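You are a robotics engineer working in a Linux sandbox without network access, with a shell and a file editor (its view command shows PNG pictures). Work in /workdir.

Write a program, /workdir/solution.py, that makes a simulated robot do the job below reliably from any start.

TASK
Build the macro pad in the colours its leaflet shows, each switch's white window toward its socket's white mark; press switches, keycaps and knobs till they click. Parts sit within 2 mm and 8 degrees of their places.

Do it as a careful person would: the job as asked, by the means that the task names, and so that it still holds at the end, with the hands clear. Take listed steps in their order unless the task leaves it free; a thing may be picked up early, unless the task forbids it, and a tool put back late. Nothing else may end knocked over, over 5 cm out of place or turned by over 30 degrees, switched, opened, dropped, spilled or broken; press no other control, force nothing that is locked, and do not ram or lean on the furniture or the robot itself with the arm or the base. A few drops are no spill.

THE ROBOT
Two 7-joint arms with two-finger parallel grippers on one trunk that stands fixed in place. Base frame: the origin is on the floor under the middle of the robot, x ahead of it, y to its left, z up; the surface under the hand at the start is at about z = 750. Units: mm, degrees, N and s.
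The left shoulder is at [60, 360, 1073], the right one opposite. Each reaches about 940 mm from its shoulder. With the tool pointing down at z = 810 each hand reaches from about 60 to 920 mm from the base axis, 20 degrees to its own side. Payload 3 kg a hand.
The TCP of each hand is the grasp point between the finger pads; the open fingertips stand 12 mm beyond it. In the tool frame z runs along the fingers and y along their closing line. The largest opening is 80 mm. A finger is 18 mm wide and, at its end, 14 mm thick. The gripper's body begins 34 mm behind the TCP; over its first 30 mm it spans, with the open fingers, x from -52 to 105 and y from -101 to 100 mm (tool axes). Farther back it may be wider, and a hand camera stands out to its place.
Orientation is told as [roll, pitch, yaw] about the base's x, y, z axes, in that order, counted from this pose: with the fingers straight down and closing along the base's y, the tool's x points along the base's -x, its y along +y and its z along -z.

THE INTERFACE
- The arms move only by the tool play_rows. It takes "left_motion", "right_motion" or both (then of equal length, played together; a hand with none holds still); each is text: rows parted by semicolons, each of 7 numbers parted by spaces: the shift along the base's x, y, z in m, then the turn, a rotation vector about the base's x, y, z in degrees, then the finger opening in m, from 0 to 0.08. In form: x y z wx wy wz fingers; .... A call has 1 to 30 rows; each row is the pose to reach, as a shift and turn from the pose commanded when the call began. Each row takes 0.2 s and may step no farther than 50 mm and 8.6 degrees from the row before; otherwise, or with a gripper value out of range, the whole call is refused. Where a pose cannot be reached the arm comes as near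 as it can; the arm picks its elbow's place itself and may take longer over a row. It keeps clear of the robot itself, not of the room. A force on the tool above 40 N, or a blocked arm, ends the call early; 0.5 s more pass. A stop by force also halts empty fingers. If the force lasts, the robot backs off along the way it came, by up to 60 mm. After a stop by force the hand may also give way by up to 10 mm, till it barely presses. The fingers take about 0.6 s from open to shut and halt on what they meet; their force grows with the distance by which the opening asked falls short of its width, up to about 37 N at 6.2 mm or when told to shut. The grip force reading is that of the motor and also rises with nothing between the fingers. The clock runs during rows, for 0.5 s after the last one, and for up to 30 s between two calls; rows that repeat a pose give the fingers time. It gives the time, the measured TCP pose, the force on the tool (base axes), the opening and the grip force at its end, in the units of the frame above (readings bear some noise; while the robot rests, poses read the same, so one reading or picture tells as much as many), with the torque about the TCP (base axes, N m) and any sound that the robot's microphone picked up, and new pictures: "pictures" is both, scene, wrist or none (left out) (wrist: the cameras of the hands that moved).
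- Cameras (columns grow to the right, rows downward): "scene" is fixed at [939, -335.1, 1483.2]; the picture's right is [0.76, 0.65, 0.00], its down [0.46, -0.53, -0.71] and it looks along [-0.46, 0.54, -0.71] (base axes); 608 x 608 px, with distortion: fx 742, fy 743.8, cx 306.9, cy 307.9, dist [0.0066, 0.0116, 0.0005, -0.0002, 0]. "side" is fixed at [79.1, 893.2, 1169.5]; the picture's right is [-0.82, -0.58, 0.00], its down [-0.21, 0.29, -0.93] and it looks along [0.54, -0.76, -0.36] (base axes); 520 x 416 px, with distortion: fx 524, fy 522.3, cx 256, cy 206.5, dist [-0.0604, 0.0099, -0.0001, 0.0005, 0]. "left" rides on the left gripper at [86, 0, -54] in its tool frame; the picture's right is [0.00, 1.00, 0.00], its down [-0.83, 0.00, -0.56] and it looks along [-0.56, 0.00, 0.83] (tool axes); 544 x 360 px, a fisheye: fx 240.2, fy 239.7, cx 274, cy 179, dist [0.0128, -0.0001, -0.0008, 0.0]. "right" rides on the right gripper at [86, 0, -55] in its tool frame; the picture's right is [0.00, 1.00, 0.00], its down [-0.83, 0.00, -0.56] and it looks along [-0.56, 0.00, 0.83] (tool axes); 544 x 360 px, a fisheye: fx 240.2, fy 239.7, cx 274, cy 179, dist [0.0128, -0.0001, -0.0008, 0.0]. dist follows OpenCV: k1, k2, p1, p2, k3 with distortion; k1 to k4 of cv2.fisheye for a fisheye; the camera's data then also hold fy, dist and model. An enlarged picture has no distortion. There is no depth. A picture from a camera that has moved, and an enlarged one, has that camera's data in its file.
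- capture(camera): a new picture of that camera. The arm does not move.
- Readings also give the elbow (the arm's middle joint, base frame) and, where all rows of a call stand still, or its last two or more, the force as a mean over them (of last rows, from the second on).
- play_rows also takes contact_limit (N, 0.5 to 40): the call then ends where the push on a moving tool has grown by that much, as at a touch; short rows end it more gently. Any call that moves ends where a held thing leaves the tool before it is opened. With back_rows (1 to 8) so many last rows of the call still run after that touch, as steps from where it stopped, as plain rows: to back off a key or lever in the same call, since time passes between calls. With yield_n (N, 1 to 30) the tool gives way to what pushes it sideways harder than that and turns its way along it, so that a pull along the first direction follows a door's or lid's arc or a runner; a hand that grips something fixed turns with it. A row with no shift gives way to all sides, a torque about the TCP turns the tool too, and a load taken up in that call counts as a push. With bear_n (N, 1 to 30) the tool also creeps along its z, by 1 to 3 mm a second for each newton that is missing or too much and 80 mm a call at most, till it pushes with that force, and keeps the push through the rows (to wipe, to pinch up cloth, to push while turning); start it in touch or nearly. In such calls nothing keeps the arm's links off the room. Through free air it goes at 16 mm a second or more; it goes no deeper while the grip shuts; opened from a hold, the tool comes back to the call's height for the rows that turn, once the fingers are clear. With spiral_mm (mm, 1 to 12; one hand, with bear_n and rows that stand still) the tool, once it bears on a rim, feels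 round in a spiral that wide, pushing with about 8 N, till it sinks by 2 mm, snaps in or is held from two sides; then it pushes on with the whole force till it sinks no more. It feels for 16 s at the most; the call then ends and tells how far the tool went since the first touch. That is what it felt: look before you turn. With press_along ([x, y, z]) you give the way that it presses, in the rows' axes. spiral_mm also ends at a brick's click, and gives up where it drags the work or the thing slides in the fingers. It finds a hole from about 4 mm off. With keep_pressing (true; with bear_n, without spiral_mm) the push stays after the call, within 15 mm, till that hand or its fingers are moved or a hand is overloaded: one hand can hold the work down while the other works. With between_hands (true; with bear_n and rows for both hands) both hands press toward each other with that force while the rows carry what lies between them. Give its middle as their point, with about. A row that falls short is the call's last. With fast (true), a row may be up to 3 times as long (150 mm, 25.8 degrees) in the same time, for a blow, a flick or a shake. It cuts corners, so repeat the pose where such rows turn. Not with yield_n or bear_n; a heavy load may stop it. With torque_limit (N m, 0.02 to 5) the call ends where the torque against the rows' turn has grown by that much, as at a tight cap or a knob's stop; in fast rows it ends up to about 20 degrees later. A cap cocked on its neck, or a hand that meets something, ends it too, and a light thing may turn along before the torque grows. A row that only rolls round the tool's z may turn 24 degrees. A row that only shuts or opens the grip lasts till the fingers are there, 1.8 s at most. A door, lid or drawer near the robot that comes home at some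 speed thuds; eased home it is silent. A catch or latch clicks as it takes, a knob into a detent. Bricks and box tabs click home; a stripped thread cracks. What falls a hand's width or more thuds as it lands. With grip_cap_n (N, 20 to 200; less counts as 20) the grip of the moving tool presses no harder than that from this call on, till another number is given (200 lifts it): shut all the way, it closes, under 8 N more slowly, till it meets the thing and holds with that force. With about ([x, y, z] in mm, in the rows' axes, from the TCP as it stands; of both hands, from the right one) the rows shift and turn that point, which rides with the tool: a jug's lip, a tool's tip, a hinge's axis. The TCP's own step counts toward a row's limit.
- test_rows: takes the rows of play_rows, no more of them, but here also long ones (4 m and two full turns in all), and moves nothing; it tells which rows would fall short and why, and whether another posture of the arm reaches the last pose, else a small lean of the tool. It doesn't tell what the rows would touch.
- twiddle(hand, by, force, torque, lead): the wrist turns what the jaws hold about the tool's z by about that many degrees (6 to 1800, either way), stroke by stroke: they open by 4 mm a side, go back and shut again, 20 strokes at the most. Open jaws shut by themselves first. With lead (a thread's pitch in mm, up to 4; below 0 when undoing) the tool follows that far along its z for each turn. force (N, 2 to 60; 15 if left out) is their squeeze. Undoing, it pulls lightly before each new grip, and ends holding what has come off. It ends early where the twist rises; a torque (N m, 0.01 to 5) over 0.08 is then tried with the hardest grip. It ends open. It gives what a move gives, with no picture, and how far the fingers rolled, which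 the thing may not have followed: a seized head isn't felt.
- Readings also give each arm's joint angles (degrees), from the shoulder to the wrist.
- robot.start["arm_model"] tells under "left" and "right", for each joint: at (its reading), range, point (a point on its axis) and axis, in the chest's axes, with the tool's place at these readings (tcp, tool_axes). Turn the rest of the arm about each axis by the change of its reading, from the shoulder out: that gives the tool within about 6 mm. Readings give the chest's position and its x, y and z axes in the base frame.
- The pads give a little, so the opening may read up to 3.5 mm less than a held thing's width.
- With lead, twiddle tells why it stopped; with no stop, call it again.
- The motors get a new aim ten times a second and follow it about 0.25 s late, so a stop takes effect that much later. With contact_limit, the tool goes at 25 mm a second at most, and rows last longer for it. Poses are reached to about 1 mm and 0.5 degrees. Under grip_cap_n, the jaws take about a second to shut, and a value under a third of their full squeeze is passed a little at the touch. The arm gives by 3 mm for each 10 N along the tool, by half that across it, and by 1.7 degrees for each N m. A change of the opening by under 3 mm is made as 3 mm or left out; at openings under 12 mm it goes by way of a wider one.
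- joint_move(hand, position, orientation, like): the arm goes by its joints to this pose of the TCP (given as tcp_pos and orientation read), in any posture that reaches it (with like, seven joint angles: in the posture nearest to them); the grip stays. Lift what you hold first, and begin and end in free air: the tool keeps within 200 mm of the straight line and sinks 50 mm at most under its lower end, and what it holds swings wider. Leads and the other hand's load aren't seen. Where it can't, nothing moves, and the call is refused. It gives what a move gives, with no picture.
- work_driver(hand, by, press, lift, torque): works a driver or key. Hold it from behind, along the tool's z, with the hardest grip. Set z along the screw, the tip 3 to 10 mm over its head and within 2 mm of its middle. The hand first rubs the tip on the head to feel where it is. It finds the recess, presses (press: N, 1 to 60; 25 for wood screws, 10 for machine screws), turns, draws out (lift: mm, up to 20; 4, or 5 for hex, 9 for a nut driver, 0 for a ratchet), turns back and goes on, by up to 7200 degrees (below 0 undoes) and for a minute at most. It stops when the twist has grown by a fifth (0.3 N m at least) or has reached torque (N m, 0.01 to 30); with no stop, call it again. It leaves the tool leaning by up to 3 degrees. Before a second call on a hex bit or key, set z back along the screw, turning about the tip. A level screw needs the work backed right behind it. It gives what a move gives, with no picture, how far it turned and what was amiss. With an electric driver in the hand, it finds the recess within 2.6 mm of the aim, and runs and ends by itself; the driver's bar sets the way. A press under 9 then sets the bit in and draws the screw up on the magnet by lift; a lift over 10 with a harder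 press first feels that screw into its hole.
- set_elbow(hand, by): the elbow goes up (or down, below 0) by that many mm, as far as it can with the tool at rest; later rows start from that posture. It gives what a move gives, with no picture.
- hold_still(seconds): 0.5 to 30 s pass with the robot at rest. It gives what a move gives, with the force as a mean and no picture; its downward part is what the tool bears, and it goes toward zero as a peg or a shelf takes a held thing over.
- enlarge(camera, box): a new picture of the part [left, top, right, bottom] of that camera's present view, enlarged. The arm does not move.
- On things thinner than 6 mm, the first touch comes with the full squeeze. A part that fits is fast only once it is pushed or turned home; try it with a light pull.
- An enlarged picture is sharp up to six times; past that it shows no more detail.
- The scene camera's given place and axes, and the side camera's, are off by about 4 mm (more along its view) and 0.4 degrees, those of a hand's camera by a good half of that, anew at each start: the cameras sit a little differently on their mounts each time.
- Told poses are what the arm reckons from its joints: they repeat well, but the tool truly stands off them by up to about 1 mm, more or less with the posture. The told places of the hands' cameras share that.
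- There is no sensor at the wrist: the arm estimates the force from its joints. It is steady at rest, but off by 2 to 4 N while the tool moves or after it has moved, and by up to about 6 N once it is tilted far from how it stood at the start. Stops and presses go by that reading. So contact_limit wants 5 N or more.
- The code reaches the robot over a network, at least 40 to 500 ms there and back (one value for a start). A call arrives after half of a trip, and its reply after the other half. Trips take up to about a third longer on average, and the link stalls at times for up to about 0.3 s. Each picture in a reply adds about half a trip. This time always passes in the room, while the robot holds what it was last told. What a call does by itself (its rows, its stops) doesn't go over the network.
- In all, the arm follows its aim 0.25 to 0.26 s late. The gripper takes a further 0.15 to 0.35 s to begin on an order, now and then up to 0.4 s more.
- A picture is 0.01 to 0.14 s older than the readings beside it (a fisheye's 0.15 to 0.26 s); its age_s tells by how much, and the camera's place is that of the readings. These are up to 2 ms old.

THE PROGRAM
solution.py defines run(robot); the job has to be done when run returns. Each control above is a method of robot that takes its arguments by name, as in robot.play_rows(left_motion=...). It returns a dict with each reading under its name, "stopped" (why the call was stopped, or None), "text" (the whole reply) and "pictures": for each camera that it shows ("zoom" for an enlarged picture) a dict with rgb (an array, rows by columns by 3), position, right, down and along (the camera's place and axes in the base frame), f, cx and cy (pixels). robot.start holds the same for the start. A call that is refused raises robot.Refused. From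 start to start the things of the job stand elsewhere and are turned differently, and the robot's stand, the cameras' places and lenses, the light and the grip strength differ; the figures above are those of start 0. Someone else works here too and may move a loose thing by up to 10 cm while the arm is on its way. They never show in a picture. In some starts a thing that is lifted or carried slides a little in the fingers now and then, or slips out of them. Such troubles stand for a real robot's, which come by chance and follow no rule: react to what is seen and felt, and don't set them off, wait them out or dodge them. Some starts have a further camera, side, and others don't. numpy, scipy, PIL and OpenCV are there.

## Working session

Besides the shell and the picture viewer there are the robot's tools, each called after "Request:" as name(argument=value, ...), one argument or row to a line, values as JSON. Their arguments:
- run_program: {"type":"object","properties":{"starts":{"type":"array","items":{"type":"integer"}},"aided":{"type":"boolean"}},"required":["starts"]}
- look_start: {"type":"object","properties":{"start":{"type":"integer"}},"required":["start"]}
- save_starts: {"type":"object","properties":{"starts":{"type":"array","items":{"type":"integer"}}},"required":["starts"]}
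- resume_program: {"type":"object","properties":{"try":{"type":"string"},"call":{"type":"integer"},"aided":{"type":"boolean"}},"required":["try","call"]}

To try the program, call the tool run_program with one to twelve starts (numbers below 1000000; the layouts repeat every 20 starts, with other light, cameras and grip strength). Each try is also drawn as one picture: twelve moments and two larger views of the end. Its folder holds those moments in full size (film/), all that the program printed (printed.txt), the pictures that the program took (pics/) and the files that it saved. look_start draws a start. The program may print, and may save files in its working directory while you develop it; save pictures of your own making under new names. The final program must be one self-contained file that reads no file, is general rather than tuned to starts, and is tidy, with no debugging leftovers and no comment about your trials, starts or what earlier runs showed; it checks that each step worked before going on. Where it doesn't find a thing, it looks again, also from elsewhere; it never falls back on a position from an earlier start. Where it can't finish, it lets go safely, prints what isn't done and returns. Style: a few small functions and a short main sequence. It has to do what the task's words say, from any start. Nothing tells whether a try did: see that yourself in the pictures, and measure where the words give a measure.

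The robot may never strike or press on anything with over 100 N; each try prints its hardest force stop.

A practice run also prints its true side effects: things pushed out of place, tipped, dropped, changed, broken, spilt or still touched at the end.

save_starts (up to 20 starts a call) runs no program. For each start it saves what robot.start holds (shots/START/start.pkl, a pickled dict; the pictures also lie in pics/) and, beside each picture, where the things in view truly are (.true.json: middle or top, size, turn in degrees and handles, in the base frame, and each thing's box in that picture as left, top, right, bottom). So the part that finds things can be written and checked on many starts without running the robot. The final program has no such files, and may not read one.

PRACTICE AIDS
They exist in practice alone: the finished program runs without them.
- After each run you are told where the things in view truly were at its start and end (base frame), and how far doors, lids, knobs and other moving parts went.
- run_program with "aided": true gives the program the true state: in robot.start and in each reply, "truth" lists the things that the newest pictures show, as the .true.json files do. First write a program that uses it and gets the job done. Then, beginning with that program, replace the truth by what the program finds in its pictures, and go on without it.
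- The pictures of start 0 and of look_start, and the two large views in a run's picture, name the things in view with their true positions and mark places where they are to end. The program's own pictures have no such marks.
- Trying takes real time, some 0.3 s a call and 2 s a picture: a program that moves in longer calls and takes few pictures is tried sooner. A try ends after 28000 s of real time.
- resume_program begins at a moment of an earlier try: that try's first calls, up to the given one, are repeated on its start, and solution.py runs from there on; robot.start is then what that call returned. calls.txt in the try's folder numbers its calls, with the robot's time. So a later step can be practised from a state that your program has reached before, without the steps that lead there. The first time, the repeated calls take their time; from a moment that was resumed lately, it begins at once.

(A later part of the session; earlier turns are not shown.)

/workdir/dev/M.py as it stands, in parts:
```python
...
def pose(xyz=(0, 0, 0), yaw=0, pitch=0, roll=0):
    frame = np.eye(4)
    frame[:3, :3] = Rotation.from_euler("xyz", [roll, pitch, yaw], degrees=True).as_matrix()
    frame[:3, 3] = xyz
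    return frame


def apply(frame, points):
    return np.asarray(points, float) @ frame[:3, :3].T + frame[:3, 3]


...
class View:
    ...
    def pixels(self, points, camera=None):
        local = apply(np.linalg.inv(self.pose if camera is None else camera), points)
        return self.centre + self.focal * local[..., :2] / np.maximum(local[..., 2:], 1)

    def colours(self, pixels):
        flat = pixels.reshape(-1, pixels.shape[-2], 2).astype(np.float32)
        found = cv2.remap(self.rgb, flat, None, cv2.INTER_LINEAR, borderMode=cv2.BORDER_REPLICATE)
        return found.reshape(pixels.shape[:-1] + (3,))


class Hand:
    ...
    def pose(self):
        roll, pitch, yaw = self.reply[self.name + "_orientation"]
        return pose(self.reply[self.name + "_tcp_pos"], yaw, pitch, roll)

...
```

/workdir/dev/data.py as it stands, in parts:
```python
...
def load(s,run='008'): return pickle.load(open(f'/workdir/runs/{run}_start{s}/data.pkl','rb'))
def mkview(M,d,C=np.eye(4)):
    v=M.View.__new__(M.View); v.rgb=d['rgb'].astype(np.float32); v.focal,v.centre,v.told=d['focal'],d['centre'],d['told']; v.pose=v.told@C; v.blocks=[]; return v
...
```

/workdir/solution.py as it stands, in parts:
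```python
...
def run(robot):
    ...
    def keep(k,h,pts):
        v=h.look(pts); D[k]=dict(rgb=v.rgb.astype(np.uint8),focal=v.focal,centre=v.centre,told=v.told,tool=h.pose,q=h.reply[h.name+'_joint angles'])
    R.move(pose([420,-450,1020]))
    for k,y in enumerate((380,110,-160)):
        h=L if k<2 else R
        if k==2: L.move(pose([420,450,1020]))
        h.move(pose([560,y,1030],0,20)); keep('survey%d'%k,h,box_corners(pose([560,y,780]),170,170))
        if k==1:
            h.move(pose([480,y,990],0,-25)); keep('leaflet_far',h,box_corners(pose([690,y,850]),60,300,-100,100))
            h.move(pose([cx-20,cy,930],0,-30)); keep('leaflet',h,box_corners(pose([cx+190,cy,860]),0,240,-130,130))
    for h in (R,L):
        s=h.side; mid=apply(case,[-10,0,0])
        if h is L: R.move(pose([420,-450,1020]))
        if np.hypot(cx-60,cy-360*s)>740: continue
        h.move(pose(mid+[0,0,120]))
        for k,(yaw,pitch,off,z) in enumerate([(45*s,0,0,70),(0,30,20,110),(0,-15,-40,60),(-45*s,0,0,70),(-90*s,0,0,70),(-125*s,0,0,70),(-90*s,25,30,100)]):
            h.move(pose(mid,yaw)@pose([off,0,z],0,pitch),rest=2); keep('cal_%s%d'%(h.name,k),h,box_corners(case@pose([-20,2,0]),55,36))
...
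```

View /workdir/dev/m.png

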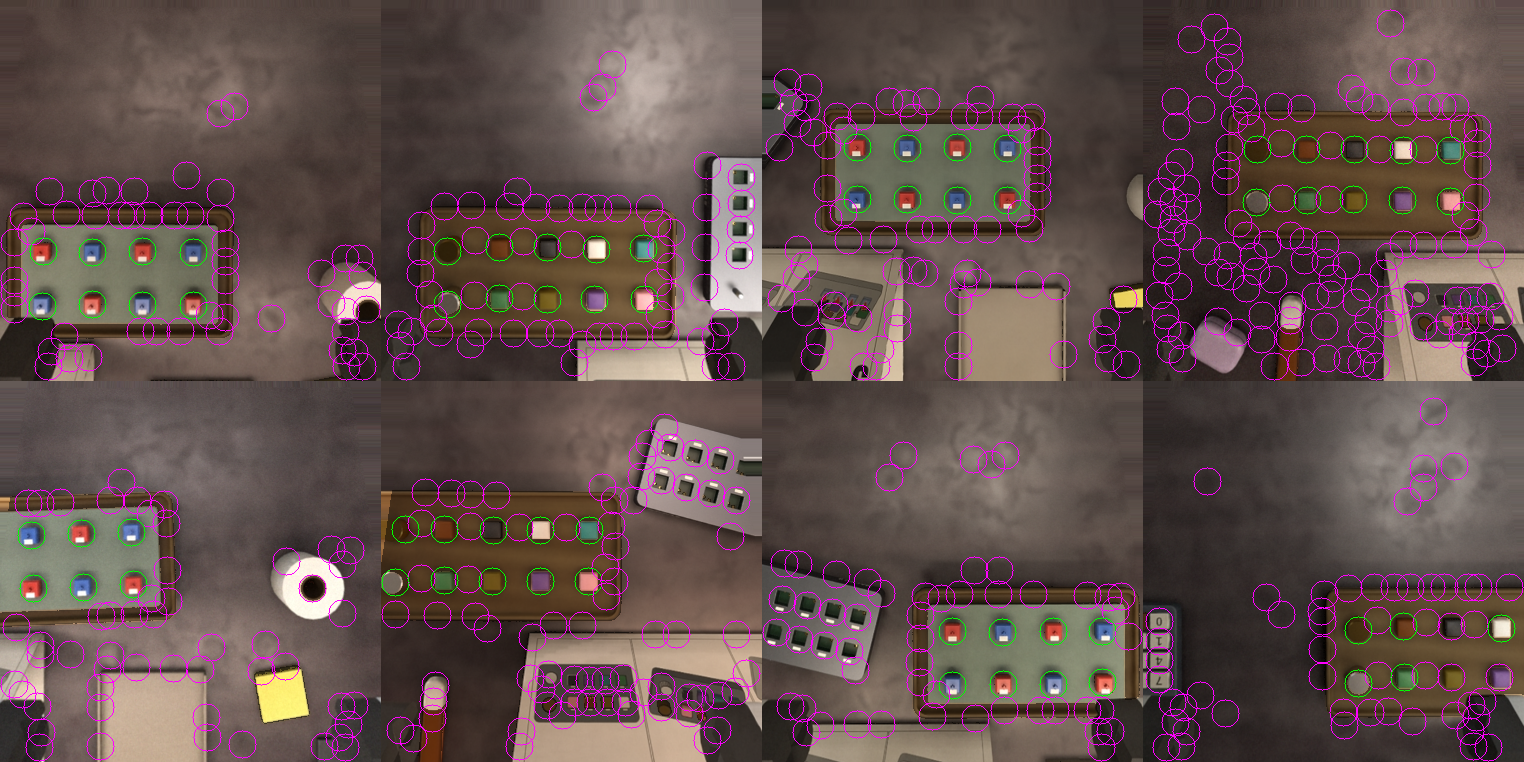

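```bash
cd /workdir/dev; cat > t_leaf.py <<'E'
import M
from M import *
from data import *
from scipy.optimize import minimize
np.set_printoptions(suppress=True,linewidth=200,precision=2)
CAL=pickle.load(open('CAL.pkl','rb'))
def rect(v,F,s=1,w=230,h0=-15,h1=320):
    U,V=np.meshgrid(np.arange(-w,w,1/s),np.arange(h1,h0,-1/s)); return v.colours(v.pixels(apply(F,np.stack([U,V,0*U],-1))))
def frame(p,y): return pose([p[0],y,750],-90+p[2])@pose(roll=p[1])
for s in (27,2,36,53,45):
    D=load(s); a,b=[mkview(M,D[k],CAL[s,'left']) for k in('leaflet_far','leaflet')]; c=[t for t in D['truth'] if 'case' in t['name']][0]['centre']; g=[t for t in D['truth'] if 'green' in t['name']][0]['centre']
    def cost(p,blur):
        A,B=[cv2.GaussianBlur(rect(v,frame(p,c[1]),.5,170,25,140).mean(2),None,blur) for v in(a,b)]; A=A-cv2.blur(A,(25,25)); B=B-cv2.blur(B,(25,25)); return -np.corrcoef(A.ravel(),B.ravel())[0,1]
    p=min(([x,t,0] for x in g[0]+np.arange(50,100,3) for t in range(45,80,4)),key=lambda p:cost(p,1.5))
    o=minimize(cost,p,args=(.7,),method='Nelder-Mead',options=dict(initial_simplex=np.array(p)+np.vstack([np.zeros(3),np.eye(3)*2]))); print(s,c,g,o.x,o.fun)
    if s==27:
        im=np.clip(rect(b,frame(o.x,c[1]),2.5),0,255).astype(np.uint8)
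        for u in range(-220,230,20): cv2.putText(im,str(u),(int((u+230)*2.5),im.shape[0]-5),0,.35,(255,255,0)); cv2.line(im,(int((u+230)*2.5),im.shape[0]-30),(int((u+230)*2.5),im.shape[0]),(255,255,0))
        for u in range(0,320,20): cv2.putText(im,str(u),(0,int((320-u)*2.5)),0,.35,(255,255,0)); cv2.line(im,(0,int((320-u)*2.5)),(30,int((320-u)*2.5)),(255,255,0))
        cv2.imwrite('m.png',im[...,::-1])
E
python3 t_leaf.py
```

```text
27 [507.0, 134.0, 767.0] [571.0, -184.0, 779.0] [629.19  59.97   0.56] -0.9778694550790884
2 [612.0, 36.0, 767.0] [675.0, -230.0, 779.0] [732.81  61.41   0.09] -0.9907213532554537
36 [466.0, 1.0, 767.0] [571.0, -284.0, 779.0] [627.68  59.74  -0.31] -0.9867550702683535
53 [586.0, 37.0, 767.0] [671.0, -234.0, 779.0] [722.73  59.93  -1.19] -0.9933943680111016
45 [613.0, 219.0, 767.0] [671.0, -84.0, 779.0] [729.67  60.11   0.27] -0.9523479297625025
```

View /workdir/dev/m.png

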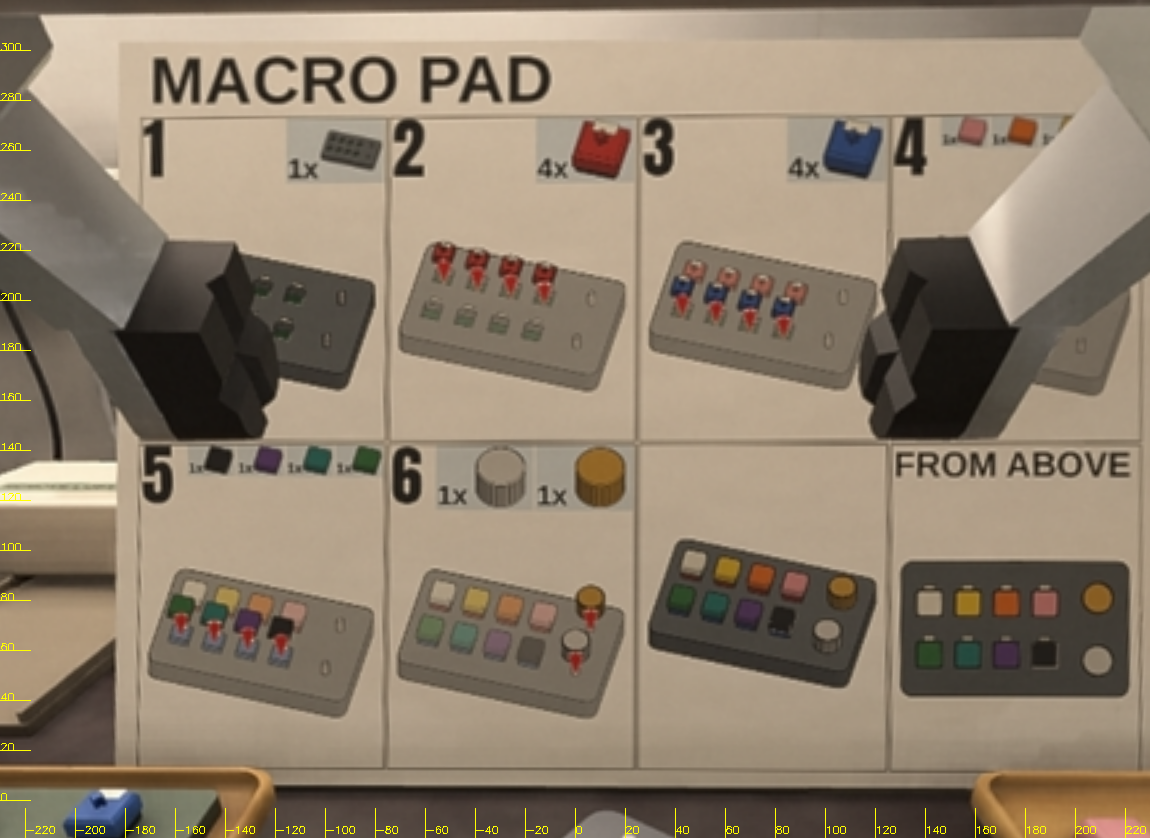

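```bash
cd /workdir; ls -la . dev runs | head -100; cat dev/core.py
```

```text
.:
total 36
drwxr-xr-x  7 agent agent 4096 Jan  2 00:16 .
drwxr-xr-x 22 root  root  4096 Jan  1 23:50 ..
drwxr-xr-x  2 agent agent 4096 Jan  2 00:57 dev
drwxr-xr-x  2 agent agent 4096 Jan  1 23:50 pics
drwxr-xr-x 15 agent agent 4096 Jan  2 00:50 runs
drwxr-xr-x 22 agent agent 4096 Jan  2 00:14 shots
-rw-r--r--  1 agent agent 6558 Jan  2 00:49 solution.py
drwxr-xr-x  3 agent agent 4096 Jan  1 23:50 start0

dev:
total 8296
drwxr-xr-x 2 agent agent    4096 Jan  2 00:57 .
drwxr-xr-x 7 agent agent    4096 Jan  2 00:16 ..
-rw-r--r-- 1 agent agent    1763 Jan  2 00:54 CAL.pkl
-rw-r--r-- 1 agent agent   11106 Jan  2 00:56 M.py
-rw-r--r-- 1 agent agent    3111 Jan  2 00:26 ba.py
-rw-r--r-- 1 agent agent    2566 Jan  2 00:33 base.py
-rw-r--r-- 1 agent agent     276 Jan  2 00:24 cal_0_left.pkl
-rw-r--r-- 1 agent agent     276 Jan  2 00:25 cal_0_right.pkl
-rw-r--r-- 1 agent agent     276 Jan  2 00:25 cal_4_left.pkl
-rw-r--r-- 1 agent agent     276 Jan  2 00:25 cal_4_right.pkl
-rw-r--r-- 1 agent agent    4115 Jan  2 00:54 core.py
-rw-r--r-- 1 agent agent    1303 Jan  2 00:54 data.py
-rw-r--r-- 1 agent agent    1099 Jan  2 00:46 layouts.py
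-rw-r--r-- 1 agent agent  917849 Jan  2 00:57 m.png
-rw-r--r-- 1 agent agent     547 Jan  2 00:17 mont.py
-rw-r--r-- 1 agent agent 3553384 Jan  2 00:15 scenes0.png
-rw-r--r-- 1 agent agent 3875637 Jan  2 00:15 scenes1.png
-rw-r--r-- 1 agent agent    1858 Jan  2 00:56 shapes.py
-rw-r--r-- 1 agent agent     732 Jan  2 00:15 survey.py
-rw-r--r-- 1 agent agent   30222 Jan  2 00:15 survey.txt
-rw-r--r-- 1 agent agent    1488 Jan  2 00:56 t_blob.py
-rw-r--r-- 1 agent agent    1231 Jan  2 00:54 t_cal.py
-rw-r--r-- 1 agent agent    1621 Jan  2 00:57 t_leaf.py
-rw-r--r-- 1 agent agent    1954 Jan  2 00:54 t_shape.py
-rw-r--r-- 1 agent agent    1295 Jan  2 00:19 tools.py
-rw-r--r-- 1 agent agent    5133 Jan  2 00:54 track.py

runs:
total 60
drwxr-xr-x 15 agent agent 4096 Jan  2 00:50 .
drwxr-xr-x  7 agent agent 4096 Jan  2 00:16 ..
drwxr-xr-x  3 agent agent 4096 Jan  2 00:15 002_start1
drwxr-xr-x  4 agent agent 4096 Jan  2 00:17 003_start0
drwxr-xr-x  4 agent agent 4096 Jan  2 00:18 004_start0
drwxr-xr-x  4 agent agent 4096 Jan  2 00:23 005_start0
drwxr-xr-x  4 agent agent 4096 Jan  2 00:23 005_start4
drwxr-xr-x  4 agent agent 4096 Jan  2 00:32 006_start0
drwxr-xr-x  4 agent agent 4096 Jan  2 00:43 007_start0
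drwxr-xr-x  4 agent agent 4096 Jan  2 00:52 008_start1
drwxr-xr-x  4 agent agent 4096 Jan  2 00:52 008_start2
drwxr-xr-x  4 agent agent 4096 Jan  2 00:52 008_start27
drwxr-xr-x  4 agent agent 4096 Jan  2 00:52 008_start36
drwxr-xr-x  4 agent agent 4096 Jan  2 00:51 008_start45
drwxr-xr-x  4 agent agent 4096 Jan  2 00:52 008_start53
import cv2
import numpy as np
from scipy.ndimage import gaussian_filter1d, maximum_filter
from scipy.optimize import least_squares, linear_sum_assignment
from scipy.spatial.transform import Rotation


def pose(xyz=(0, 0, 0), yaw=0, pitch=0, roll=0):
    frame = np.eye(4)
    frame[:3, :3] = Rotation.from_euler("xyz", [roll, pitch, yaw], degrees=True).as_matrix()
    frame[:3, 3] = xyz
    return frame


def apply(frame, points):
    return np.asarray(points, float) @ frame[:3, :3].T + frame[:3, 3]


def yaw_of(frame):
    return np.degrees(np.arctan2(frame[1, 0], frame[0, 0]))


def wrap(angle, middle=0):
    return (angle - middle + 180) % 360 - 180 + middle


def camera_pose(picture):
    frame = np.eye(4)
    frame[:3] = np.array([picture[key] for key in ("right", "down", "along", "position")]).T
    return frame


class View:
    def __init__(self, picture, correction):
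        self.rgb = picture["rgb"].astype(np.float32)
        self.focal, self.centre = picture["f"], np.array([picture["cx"], picture["cy"]])
        self.told = camera_pose(picture)
        self.pose, self.blocks = self.told @ correction, []

    def pixels(self, points, camera=None):
        local = apply(np.linalg.inv(self.pose if camera is None else camera), points)
        return self.centre + self.focal * local[..., :2] / np.maximum(local[..., 2:], 1)

    def colours(self, pixels):
        flat = pixels.reshape(-1, pixels.shape[-2], 2).astype(np.float32)
        found = cv2.remap(self.rgb, flat, None, cv2.INTER_LINEAR, borderMode=cv2.BORDER_REPLICATE)
        return found.reshape(pixels.shape[:-1] + (3,))


class Hand:
    def __init__(self, robot, name):
        self.robot, self.name, self.side = robot, name, 1 if name == "left" else -1
        self.reply, self.opening, self.correction = robot.start, 80, np.eye(4)
        self.lens = robot.start["pictures"][name]
        self.mount = np.linalg.inv(self.pose) @ camera_pose(self.lens)
        self.aim = self.pose

    @property
    def pose(self):
        roll, pitch, yaw = self.reply[self.name + "_orientation"]
        return pose(self.reply[self.name + "_tcp_pos"], yaw, pitch, roll)

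    @property
    def gap(self):
        return self.reply[self.name + "_finger_gap"]

    def move(self, target=None, opening=None, step=40, rest=1, **options):
        target = self.aim if target is None else target
        self.opening = self.opening if opening is None else opening
        shift = target[:3, 3] - self.aim[:3, 3]
        turn = Rotation.from_matrix(target[:3, :3] @ self.aim[:3, :3].T).as_rotvec(degrees=True)
        count = int(max(np.linalg.norm(shift) / step, np.linalg.norm(turn) / 8)) + 1
        shares = np.minimum(np.arange(1, count + rest + 1) / count, 1)
        rows = [[*share * shift / 1000, *share * turn, self.opening / 1000] for share in shares]
        motion = "; ".join(" ".join(f"{value:.6f}" for value in row) for row in rows)
        self.reply = self.robot.play_rows(**{self.name + "_motion": motion}, **options)
        arrived = not self.reply["stopped"] and np.linalg.norm((self.pose - target)[:3, 3]) < 2.5
        self.aim = target if arrived else self.pose
        return arrived

    def look(self, points):
        local = apply(np.linalg.inv(self.pose @ self.mount @ self.correction), points)
        off_axis = np.linalg.norm(local[:, :2], axis=1, keepdims=True)
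        angle = np.arctan2(off_axis, local[:, 2:])
        radius = angle if self.lens.get("model") == "fisheye" else np.tan(np.minimum(angle, 1.3))
        pixels = [self.lens["cx"], self.lens["cy"]] + self.lens["f"] * radius * local[:, :2] / off_axis
        size = np.array(self.lens["rgb"].shape[1::-1])
        low, high = np.clip(pixels.min(0), 0, size - 40), np.clip(pixels.max(0), 40, size)
        box = [int(value) for value in (*low, *np.maximum(high, low + 40))]
        return View(self.robot.enlarge(camera=self.name, box=box)["pictures"]["zoom"], self.correction)


def box_corners(frame, half_x, half_y, low=0, high=0):
    return apply(frame, [[x, y, z] for x in (-half_x, half_x) for y in (-half_y, half_y) for z in (low, high)])
```

```bash
cd /workdir; cat dev/track.py; cat dev/shapes.py; cat dev/data.py
```

```text
def nudged(frame, change):
    step = np.eye(4)
    step[:3, :3] = cv2.Rodrigues(np.radians(change[3:]))[0]
    step[:3, 3] = change[:3]
    return frame @ step


def rectangle(x, y, z, half_x, half_y, sign, pieces=1):
    corners = np.array([[x, y, z]]) + np.array([[1, 1, 0], [-1, 1, 0], [-1, -1, 0], [1, -1, 0], [1, 1, 0]]) * [half_x, half_y, 0]
    return [[*a + (b - a) * k / pieces, *a + (b - a) * (k + 1) / pieces, sign]
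            for a, b in zip(corners, corners[1:]) for k in range(pieces)]


def hidden(points, eye, blocks):
    covered = np.zeros(len(points), bool)
    for frame, low, high in blocks:
        inverse = np.linalg.inv(frame)
        origin = apply(inverse, eye)
        rays = apply(inverse, points) - origin + 1e-9
        near, far = np.sort([(low - origin) / rays, (high - origin) / rays], axis=0)
        covered |= near.max(1) < np.minimum(far.min(1), 1)
    return covered


def find_edges(view, frame, edges, reach):
    ends = apply(frame, edges[:, :6].reshape(-1, 2, 3))
    pixels = view.pixels(ends)
    seen = ((pixels > 2) & (pixels < np.array(view.rgb.shape[1::-1]) - 3)).all((1, 2))
    seen &= ~hidden(ends.reshape(-1, 3), view.pose[:3, 3], view.blocks).reshape(-1, 2).any(1)
    edges, ends, pixels = edges[seen], ends[seen], pixels[seen]
    if not len(edges):
        return np.zeros((0, 3)), np.zeros((0, 2)), np.zeros((0, 2)), np.zeros(0)
    along = pixels[:, 1] - pixels[:, 0]
    normal = along[:, ::-1] * [-1, 1] / np.linalg.norm(along, axis=1, keepdims=True)
    per_mm = view.focal / ((ends.mean(1) - view.pose[:3, 3]) @ view.pose[:3, 2])[:, None]
    offsets = np.linspace(-reach, reach, 41)
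    line = pixels[:, :1] + np.linspace(0.15, 0.85, 12)[:, None] * along[:, None]
    grid = line[:, :, None] + offsets[:, None] * (normal * per_mm)[:, None, None]
    blur = max(1.3, 0.12 / (reach / 20))
    slope = gaussian_filter1d(view.colours(grid).mean(1), blur, axis=1, order=1, mode="nearest") * blur * 2.5
    strength = np.where(edges[:, 6:] == 0, np.linalg.norm(slope, axis=2), edges[:, 6:] * slope.mean(2))
    peaks = (strength[:, 1:-1] > strength[:, :-2]) & (strength[:, 1:-1] >= strength[:, 2:])
    best = (strength[:, 1:-1] * peaks * (1 - 0.6 * (offsets[1:-1] / reach) ** 2)).argmax(1) + 1
    before, top, after = (strength[np.arange(len(best)), best + k] for k in (-1, 0, 1))
    offset = offsets[best] + reach / 40 * (after - before) / np.maximum(2 * top - before - after, 1e-6)
    middle = (edges[:, :3] + edges[:, 3:6]) / 2
    found = view.pixels(ends.mean(1)) + np.clip(offset, -reach, reach)[:, None] * normal * per_mm
    return middle, found, normal / per_mm, (top > 3) & (top >= before) & (top >= after)


def fit(views, model, start, spread, reaches=(4, 2, 1, 0.6)):
    spread = np.r_[spread, np.zeros(12 - len(spread))]
    free, change = spread > 0, np.zeros(12)
    cameras = [view.pose for view in views]

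    def misfit(change, hits):
        frame = nudged(start, change[:6])
        return np.concatenate([((view.pixels(apply(frame, points), nudged(camera, change[6:])) - found) * normal).sum(1)
                               for view, camera, (points, found, normal, _) in zip(views, cameras, hits)])

    for reach in reaches:
        frame = nudged(start, change[:6])
        hits = [find_edges(view, frame, model(apply(np.linalg.inv(frame), view.pose[:3, 3])), reach) for view in views]
        valid = np.concatenate([hit[3] for hit in hits])
        errors = misfit(change, hits)
        slopes = np.array([misfit(change + 1e-3 * unit, hits) - errors for unit in np.eye(12)[free]]).T / 1e-3
        step = np.zeros(free.sum())
        for width in reach * np.array([0.6, 0.4, 0.3, 0.2, 0.2, 0.2]):
            weighted = slopes.T * valid / (1 + ((errors + slopes @ step) / width) ** 2) / 0.2 ** 2
            step = -np.linalg.solve(weighted @ slopes + np.diag(spread[free] ** -2.0),
                                    weighted @ errors + change[free] / spread[free] ** 2)
        change[free] += step
        for view, camera in zip(views, cameras):
            view.pose = nudged(camera, change[6:])
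    agreeing = valid * np.exp(-0.5 * (misfit(change, hits) / 0.25) ** 2)
    return nudged(start, change[:6]), agreeing.sum() / (len(agreeing) + 1)


def ring(half, corner, z, steps=3):
    angles = np.radians([quarter + k * 90 / steps for quarter in (0, 90, 180, 270) for k in range(steps + 1)])
    signs = np.repeat([[1, 1], [-1, 1], [-1, -1], [1, -1]], steps + 1, axis=0)
    return np.c_[signs * (half - corner) + corner * np.c_[np.cos(angles), np.sin(angles)], np.full(len(angles), z)]


def outline(vertices, eye):
    rays = vertices - eye
    ahead = rays.mean(0) / np.linalg.norm(rays.mean(0))
    flat = rays @ np.linalg.svd(ahead[None])[2][1:].T / (rays @ ahead)[:, None]
    hull = vertices[cv2.convexHull(np.float32(flat * 1000), returnPoints=False).ravel()]
    edges = []
    for a, b in zip(hull, np.roll(hull, 1, axis=0)):
        pieces = int(np.linalg.norm(np.cross(b - a, ahead)) / 3 + 0.6)
        edges += [[*a + (b - a) * k / pieces, *a + (b - a) * (k + 1) / pieces, 0] for k in range(pieces)]
    return edges


SOCKETS = [(x, y) for y in (18, -18) for x in (-60, -33, -6, 21)]
SHAFTS = [(58, 22), (58, -22)]
MARK = 11.3
SWITCH = np.vstack([ring(7.8, 0.5, 0, 1), ring(7.8, 0.5, 5.2, 1), ring(6.4, 0.5, 6.6, 1)])
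KEYCAP = np.vstack([ring(8.8, 0.4, 0.3), ring(8.7, 0.4, 8.4), ring(8.25, 0.4, 9.45), ring(7.2, 0.4, 9.9)])
KNOB = np.vstack([ring(10.5, 10.5, 0, 6), ring(11, 11, 0.5, 6), ring(11, 11, 15.2, 6), ring(10, 10, 16.2, 6)])
WINDOW = rectangle(0, 5.75, 6.6, 4, 2.3, -1, 2)
KNOB_FACE = [[*a, *b, 0] for a, b in zip(KNOB[-28:], np.roll(KNOB[-28:], -1, axis=0)) if np.linalg.norm(a - b) > 1]
MODELS = dict(switch=lambda e: np.array(outline(SWITCH, e) + WINDOW), keycap=lambda e: np.array(outline(KEYCAP, e)), knob=lambda e: np.array(outline(KNOB, e) + KNOB_FACE))


def top_view(view, centre, half):
    across = np.arange(-half, half + 1.0)
    points = np.stack(np.meshgrid(across, across, [0.0], indexing="ij"), -1)[:, :, 0] + centre
    pixels = view.pixels(points)
    seen = ((pixels > 0) & (pixels < view.rgb.shape[1::-1])).all(2)
    return view.colours(pixels), points, seen


def blobs(view, centre, half):
    picture, points, seen = top_view(view, centre, half)
    smooth = cv2.GaussianBlur(np.log(picture + 15), None, 0.8)
    down, right = np.gradient(smooth, axis=(0, 1))
    sides = []
    for angle in np.arange(16) * np.pi / 8:
        spoke = np.zeros((29, 29), np.uint8)
        for radius in range(7, 14):
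            spoke[14 + round(radius * np.cos(angle)), 14 + round(radius * np.sin(angle))] = 1
        sides.append(cv2.dilate(np.linalg.norm(down * np.cos(angle) + right * np.sin(angle), axis=2) * seen, spoke))
    closed = cv2.GaussianBlur(np.sort(sides, axis=0)[1:6].mean(0).astype(np.float32), None, 2)
    peaks = (closed == maximum_filter(closed, 15)) & (closed > 0.025) & seen
    return points[peaks], closed[peaks], picture, seen
import pickle,numpy as np,cv2
def load(s,run='008'): return pickle.load(open(f'/workdir/runs/{run}_start{s}/data.pkl','rb'))
def mkview(M,d,C=np.eye(4)):
    v=M.View.__new__(M.View); v.rgb=d['rgb'].astype(np.float32); v.focal,v.centre,v.told=d['focal'],d['centre'],d['told']; v.pose=v.told@C; v.blocks=[]; return v
def sheet(ims,cols,size,out='/workdir/dev/m.png'):
    o=[]
    for im in ims:
        im=np.clip(im,0,255).astype(np.uint8); s=size/max(im.shape[:2]); o.append(cv2.resize(im,None,fx=s,fy=s,interpolation=cv2.INTER_AREA))
    H=max(i.shape[0] for i in o); W=max(i.shape[1] for i in o); o=[np.pad(i,((0,H-i.shape[0]),(0,W-i.shape[1]),(0,0))) for i in o]
    while len(o)%cols: o.append(np.zeros_like(o[0]))
    cv2.imwrite(out,np.vstack([np.hstack(o[r:r+cols]) for r in range(0,len(o),cols)])[...,::-1])
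def overlay(M,v,frame,model,reach=.6,crop=None):
    im=np.clip(v.rgb,0,255).astype(np.uint8).copy(); E=model(M.apply(np.linalg.inv(frame),v.pose[:3,3]))
    P,F,N,ok=M.find_edges(v,frame,E,reach); q=v.pixels(M.apply(frame,P))
    for a,b,n,o in zip(q,F,N,ok):
        t=np.array([n[1],-n[0]]); t=t/np.linalg.norm(t)*4; good=o and abs((a-b)@n)<.3
        cv2.line(im,tuple(np.int32((a-t)*16)),tuple(np.int32((a+t)*16)),(0,255,0) if good else (255,0,255),1,cv2.LINE_AA,4)
    return im
```

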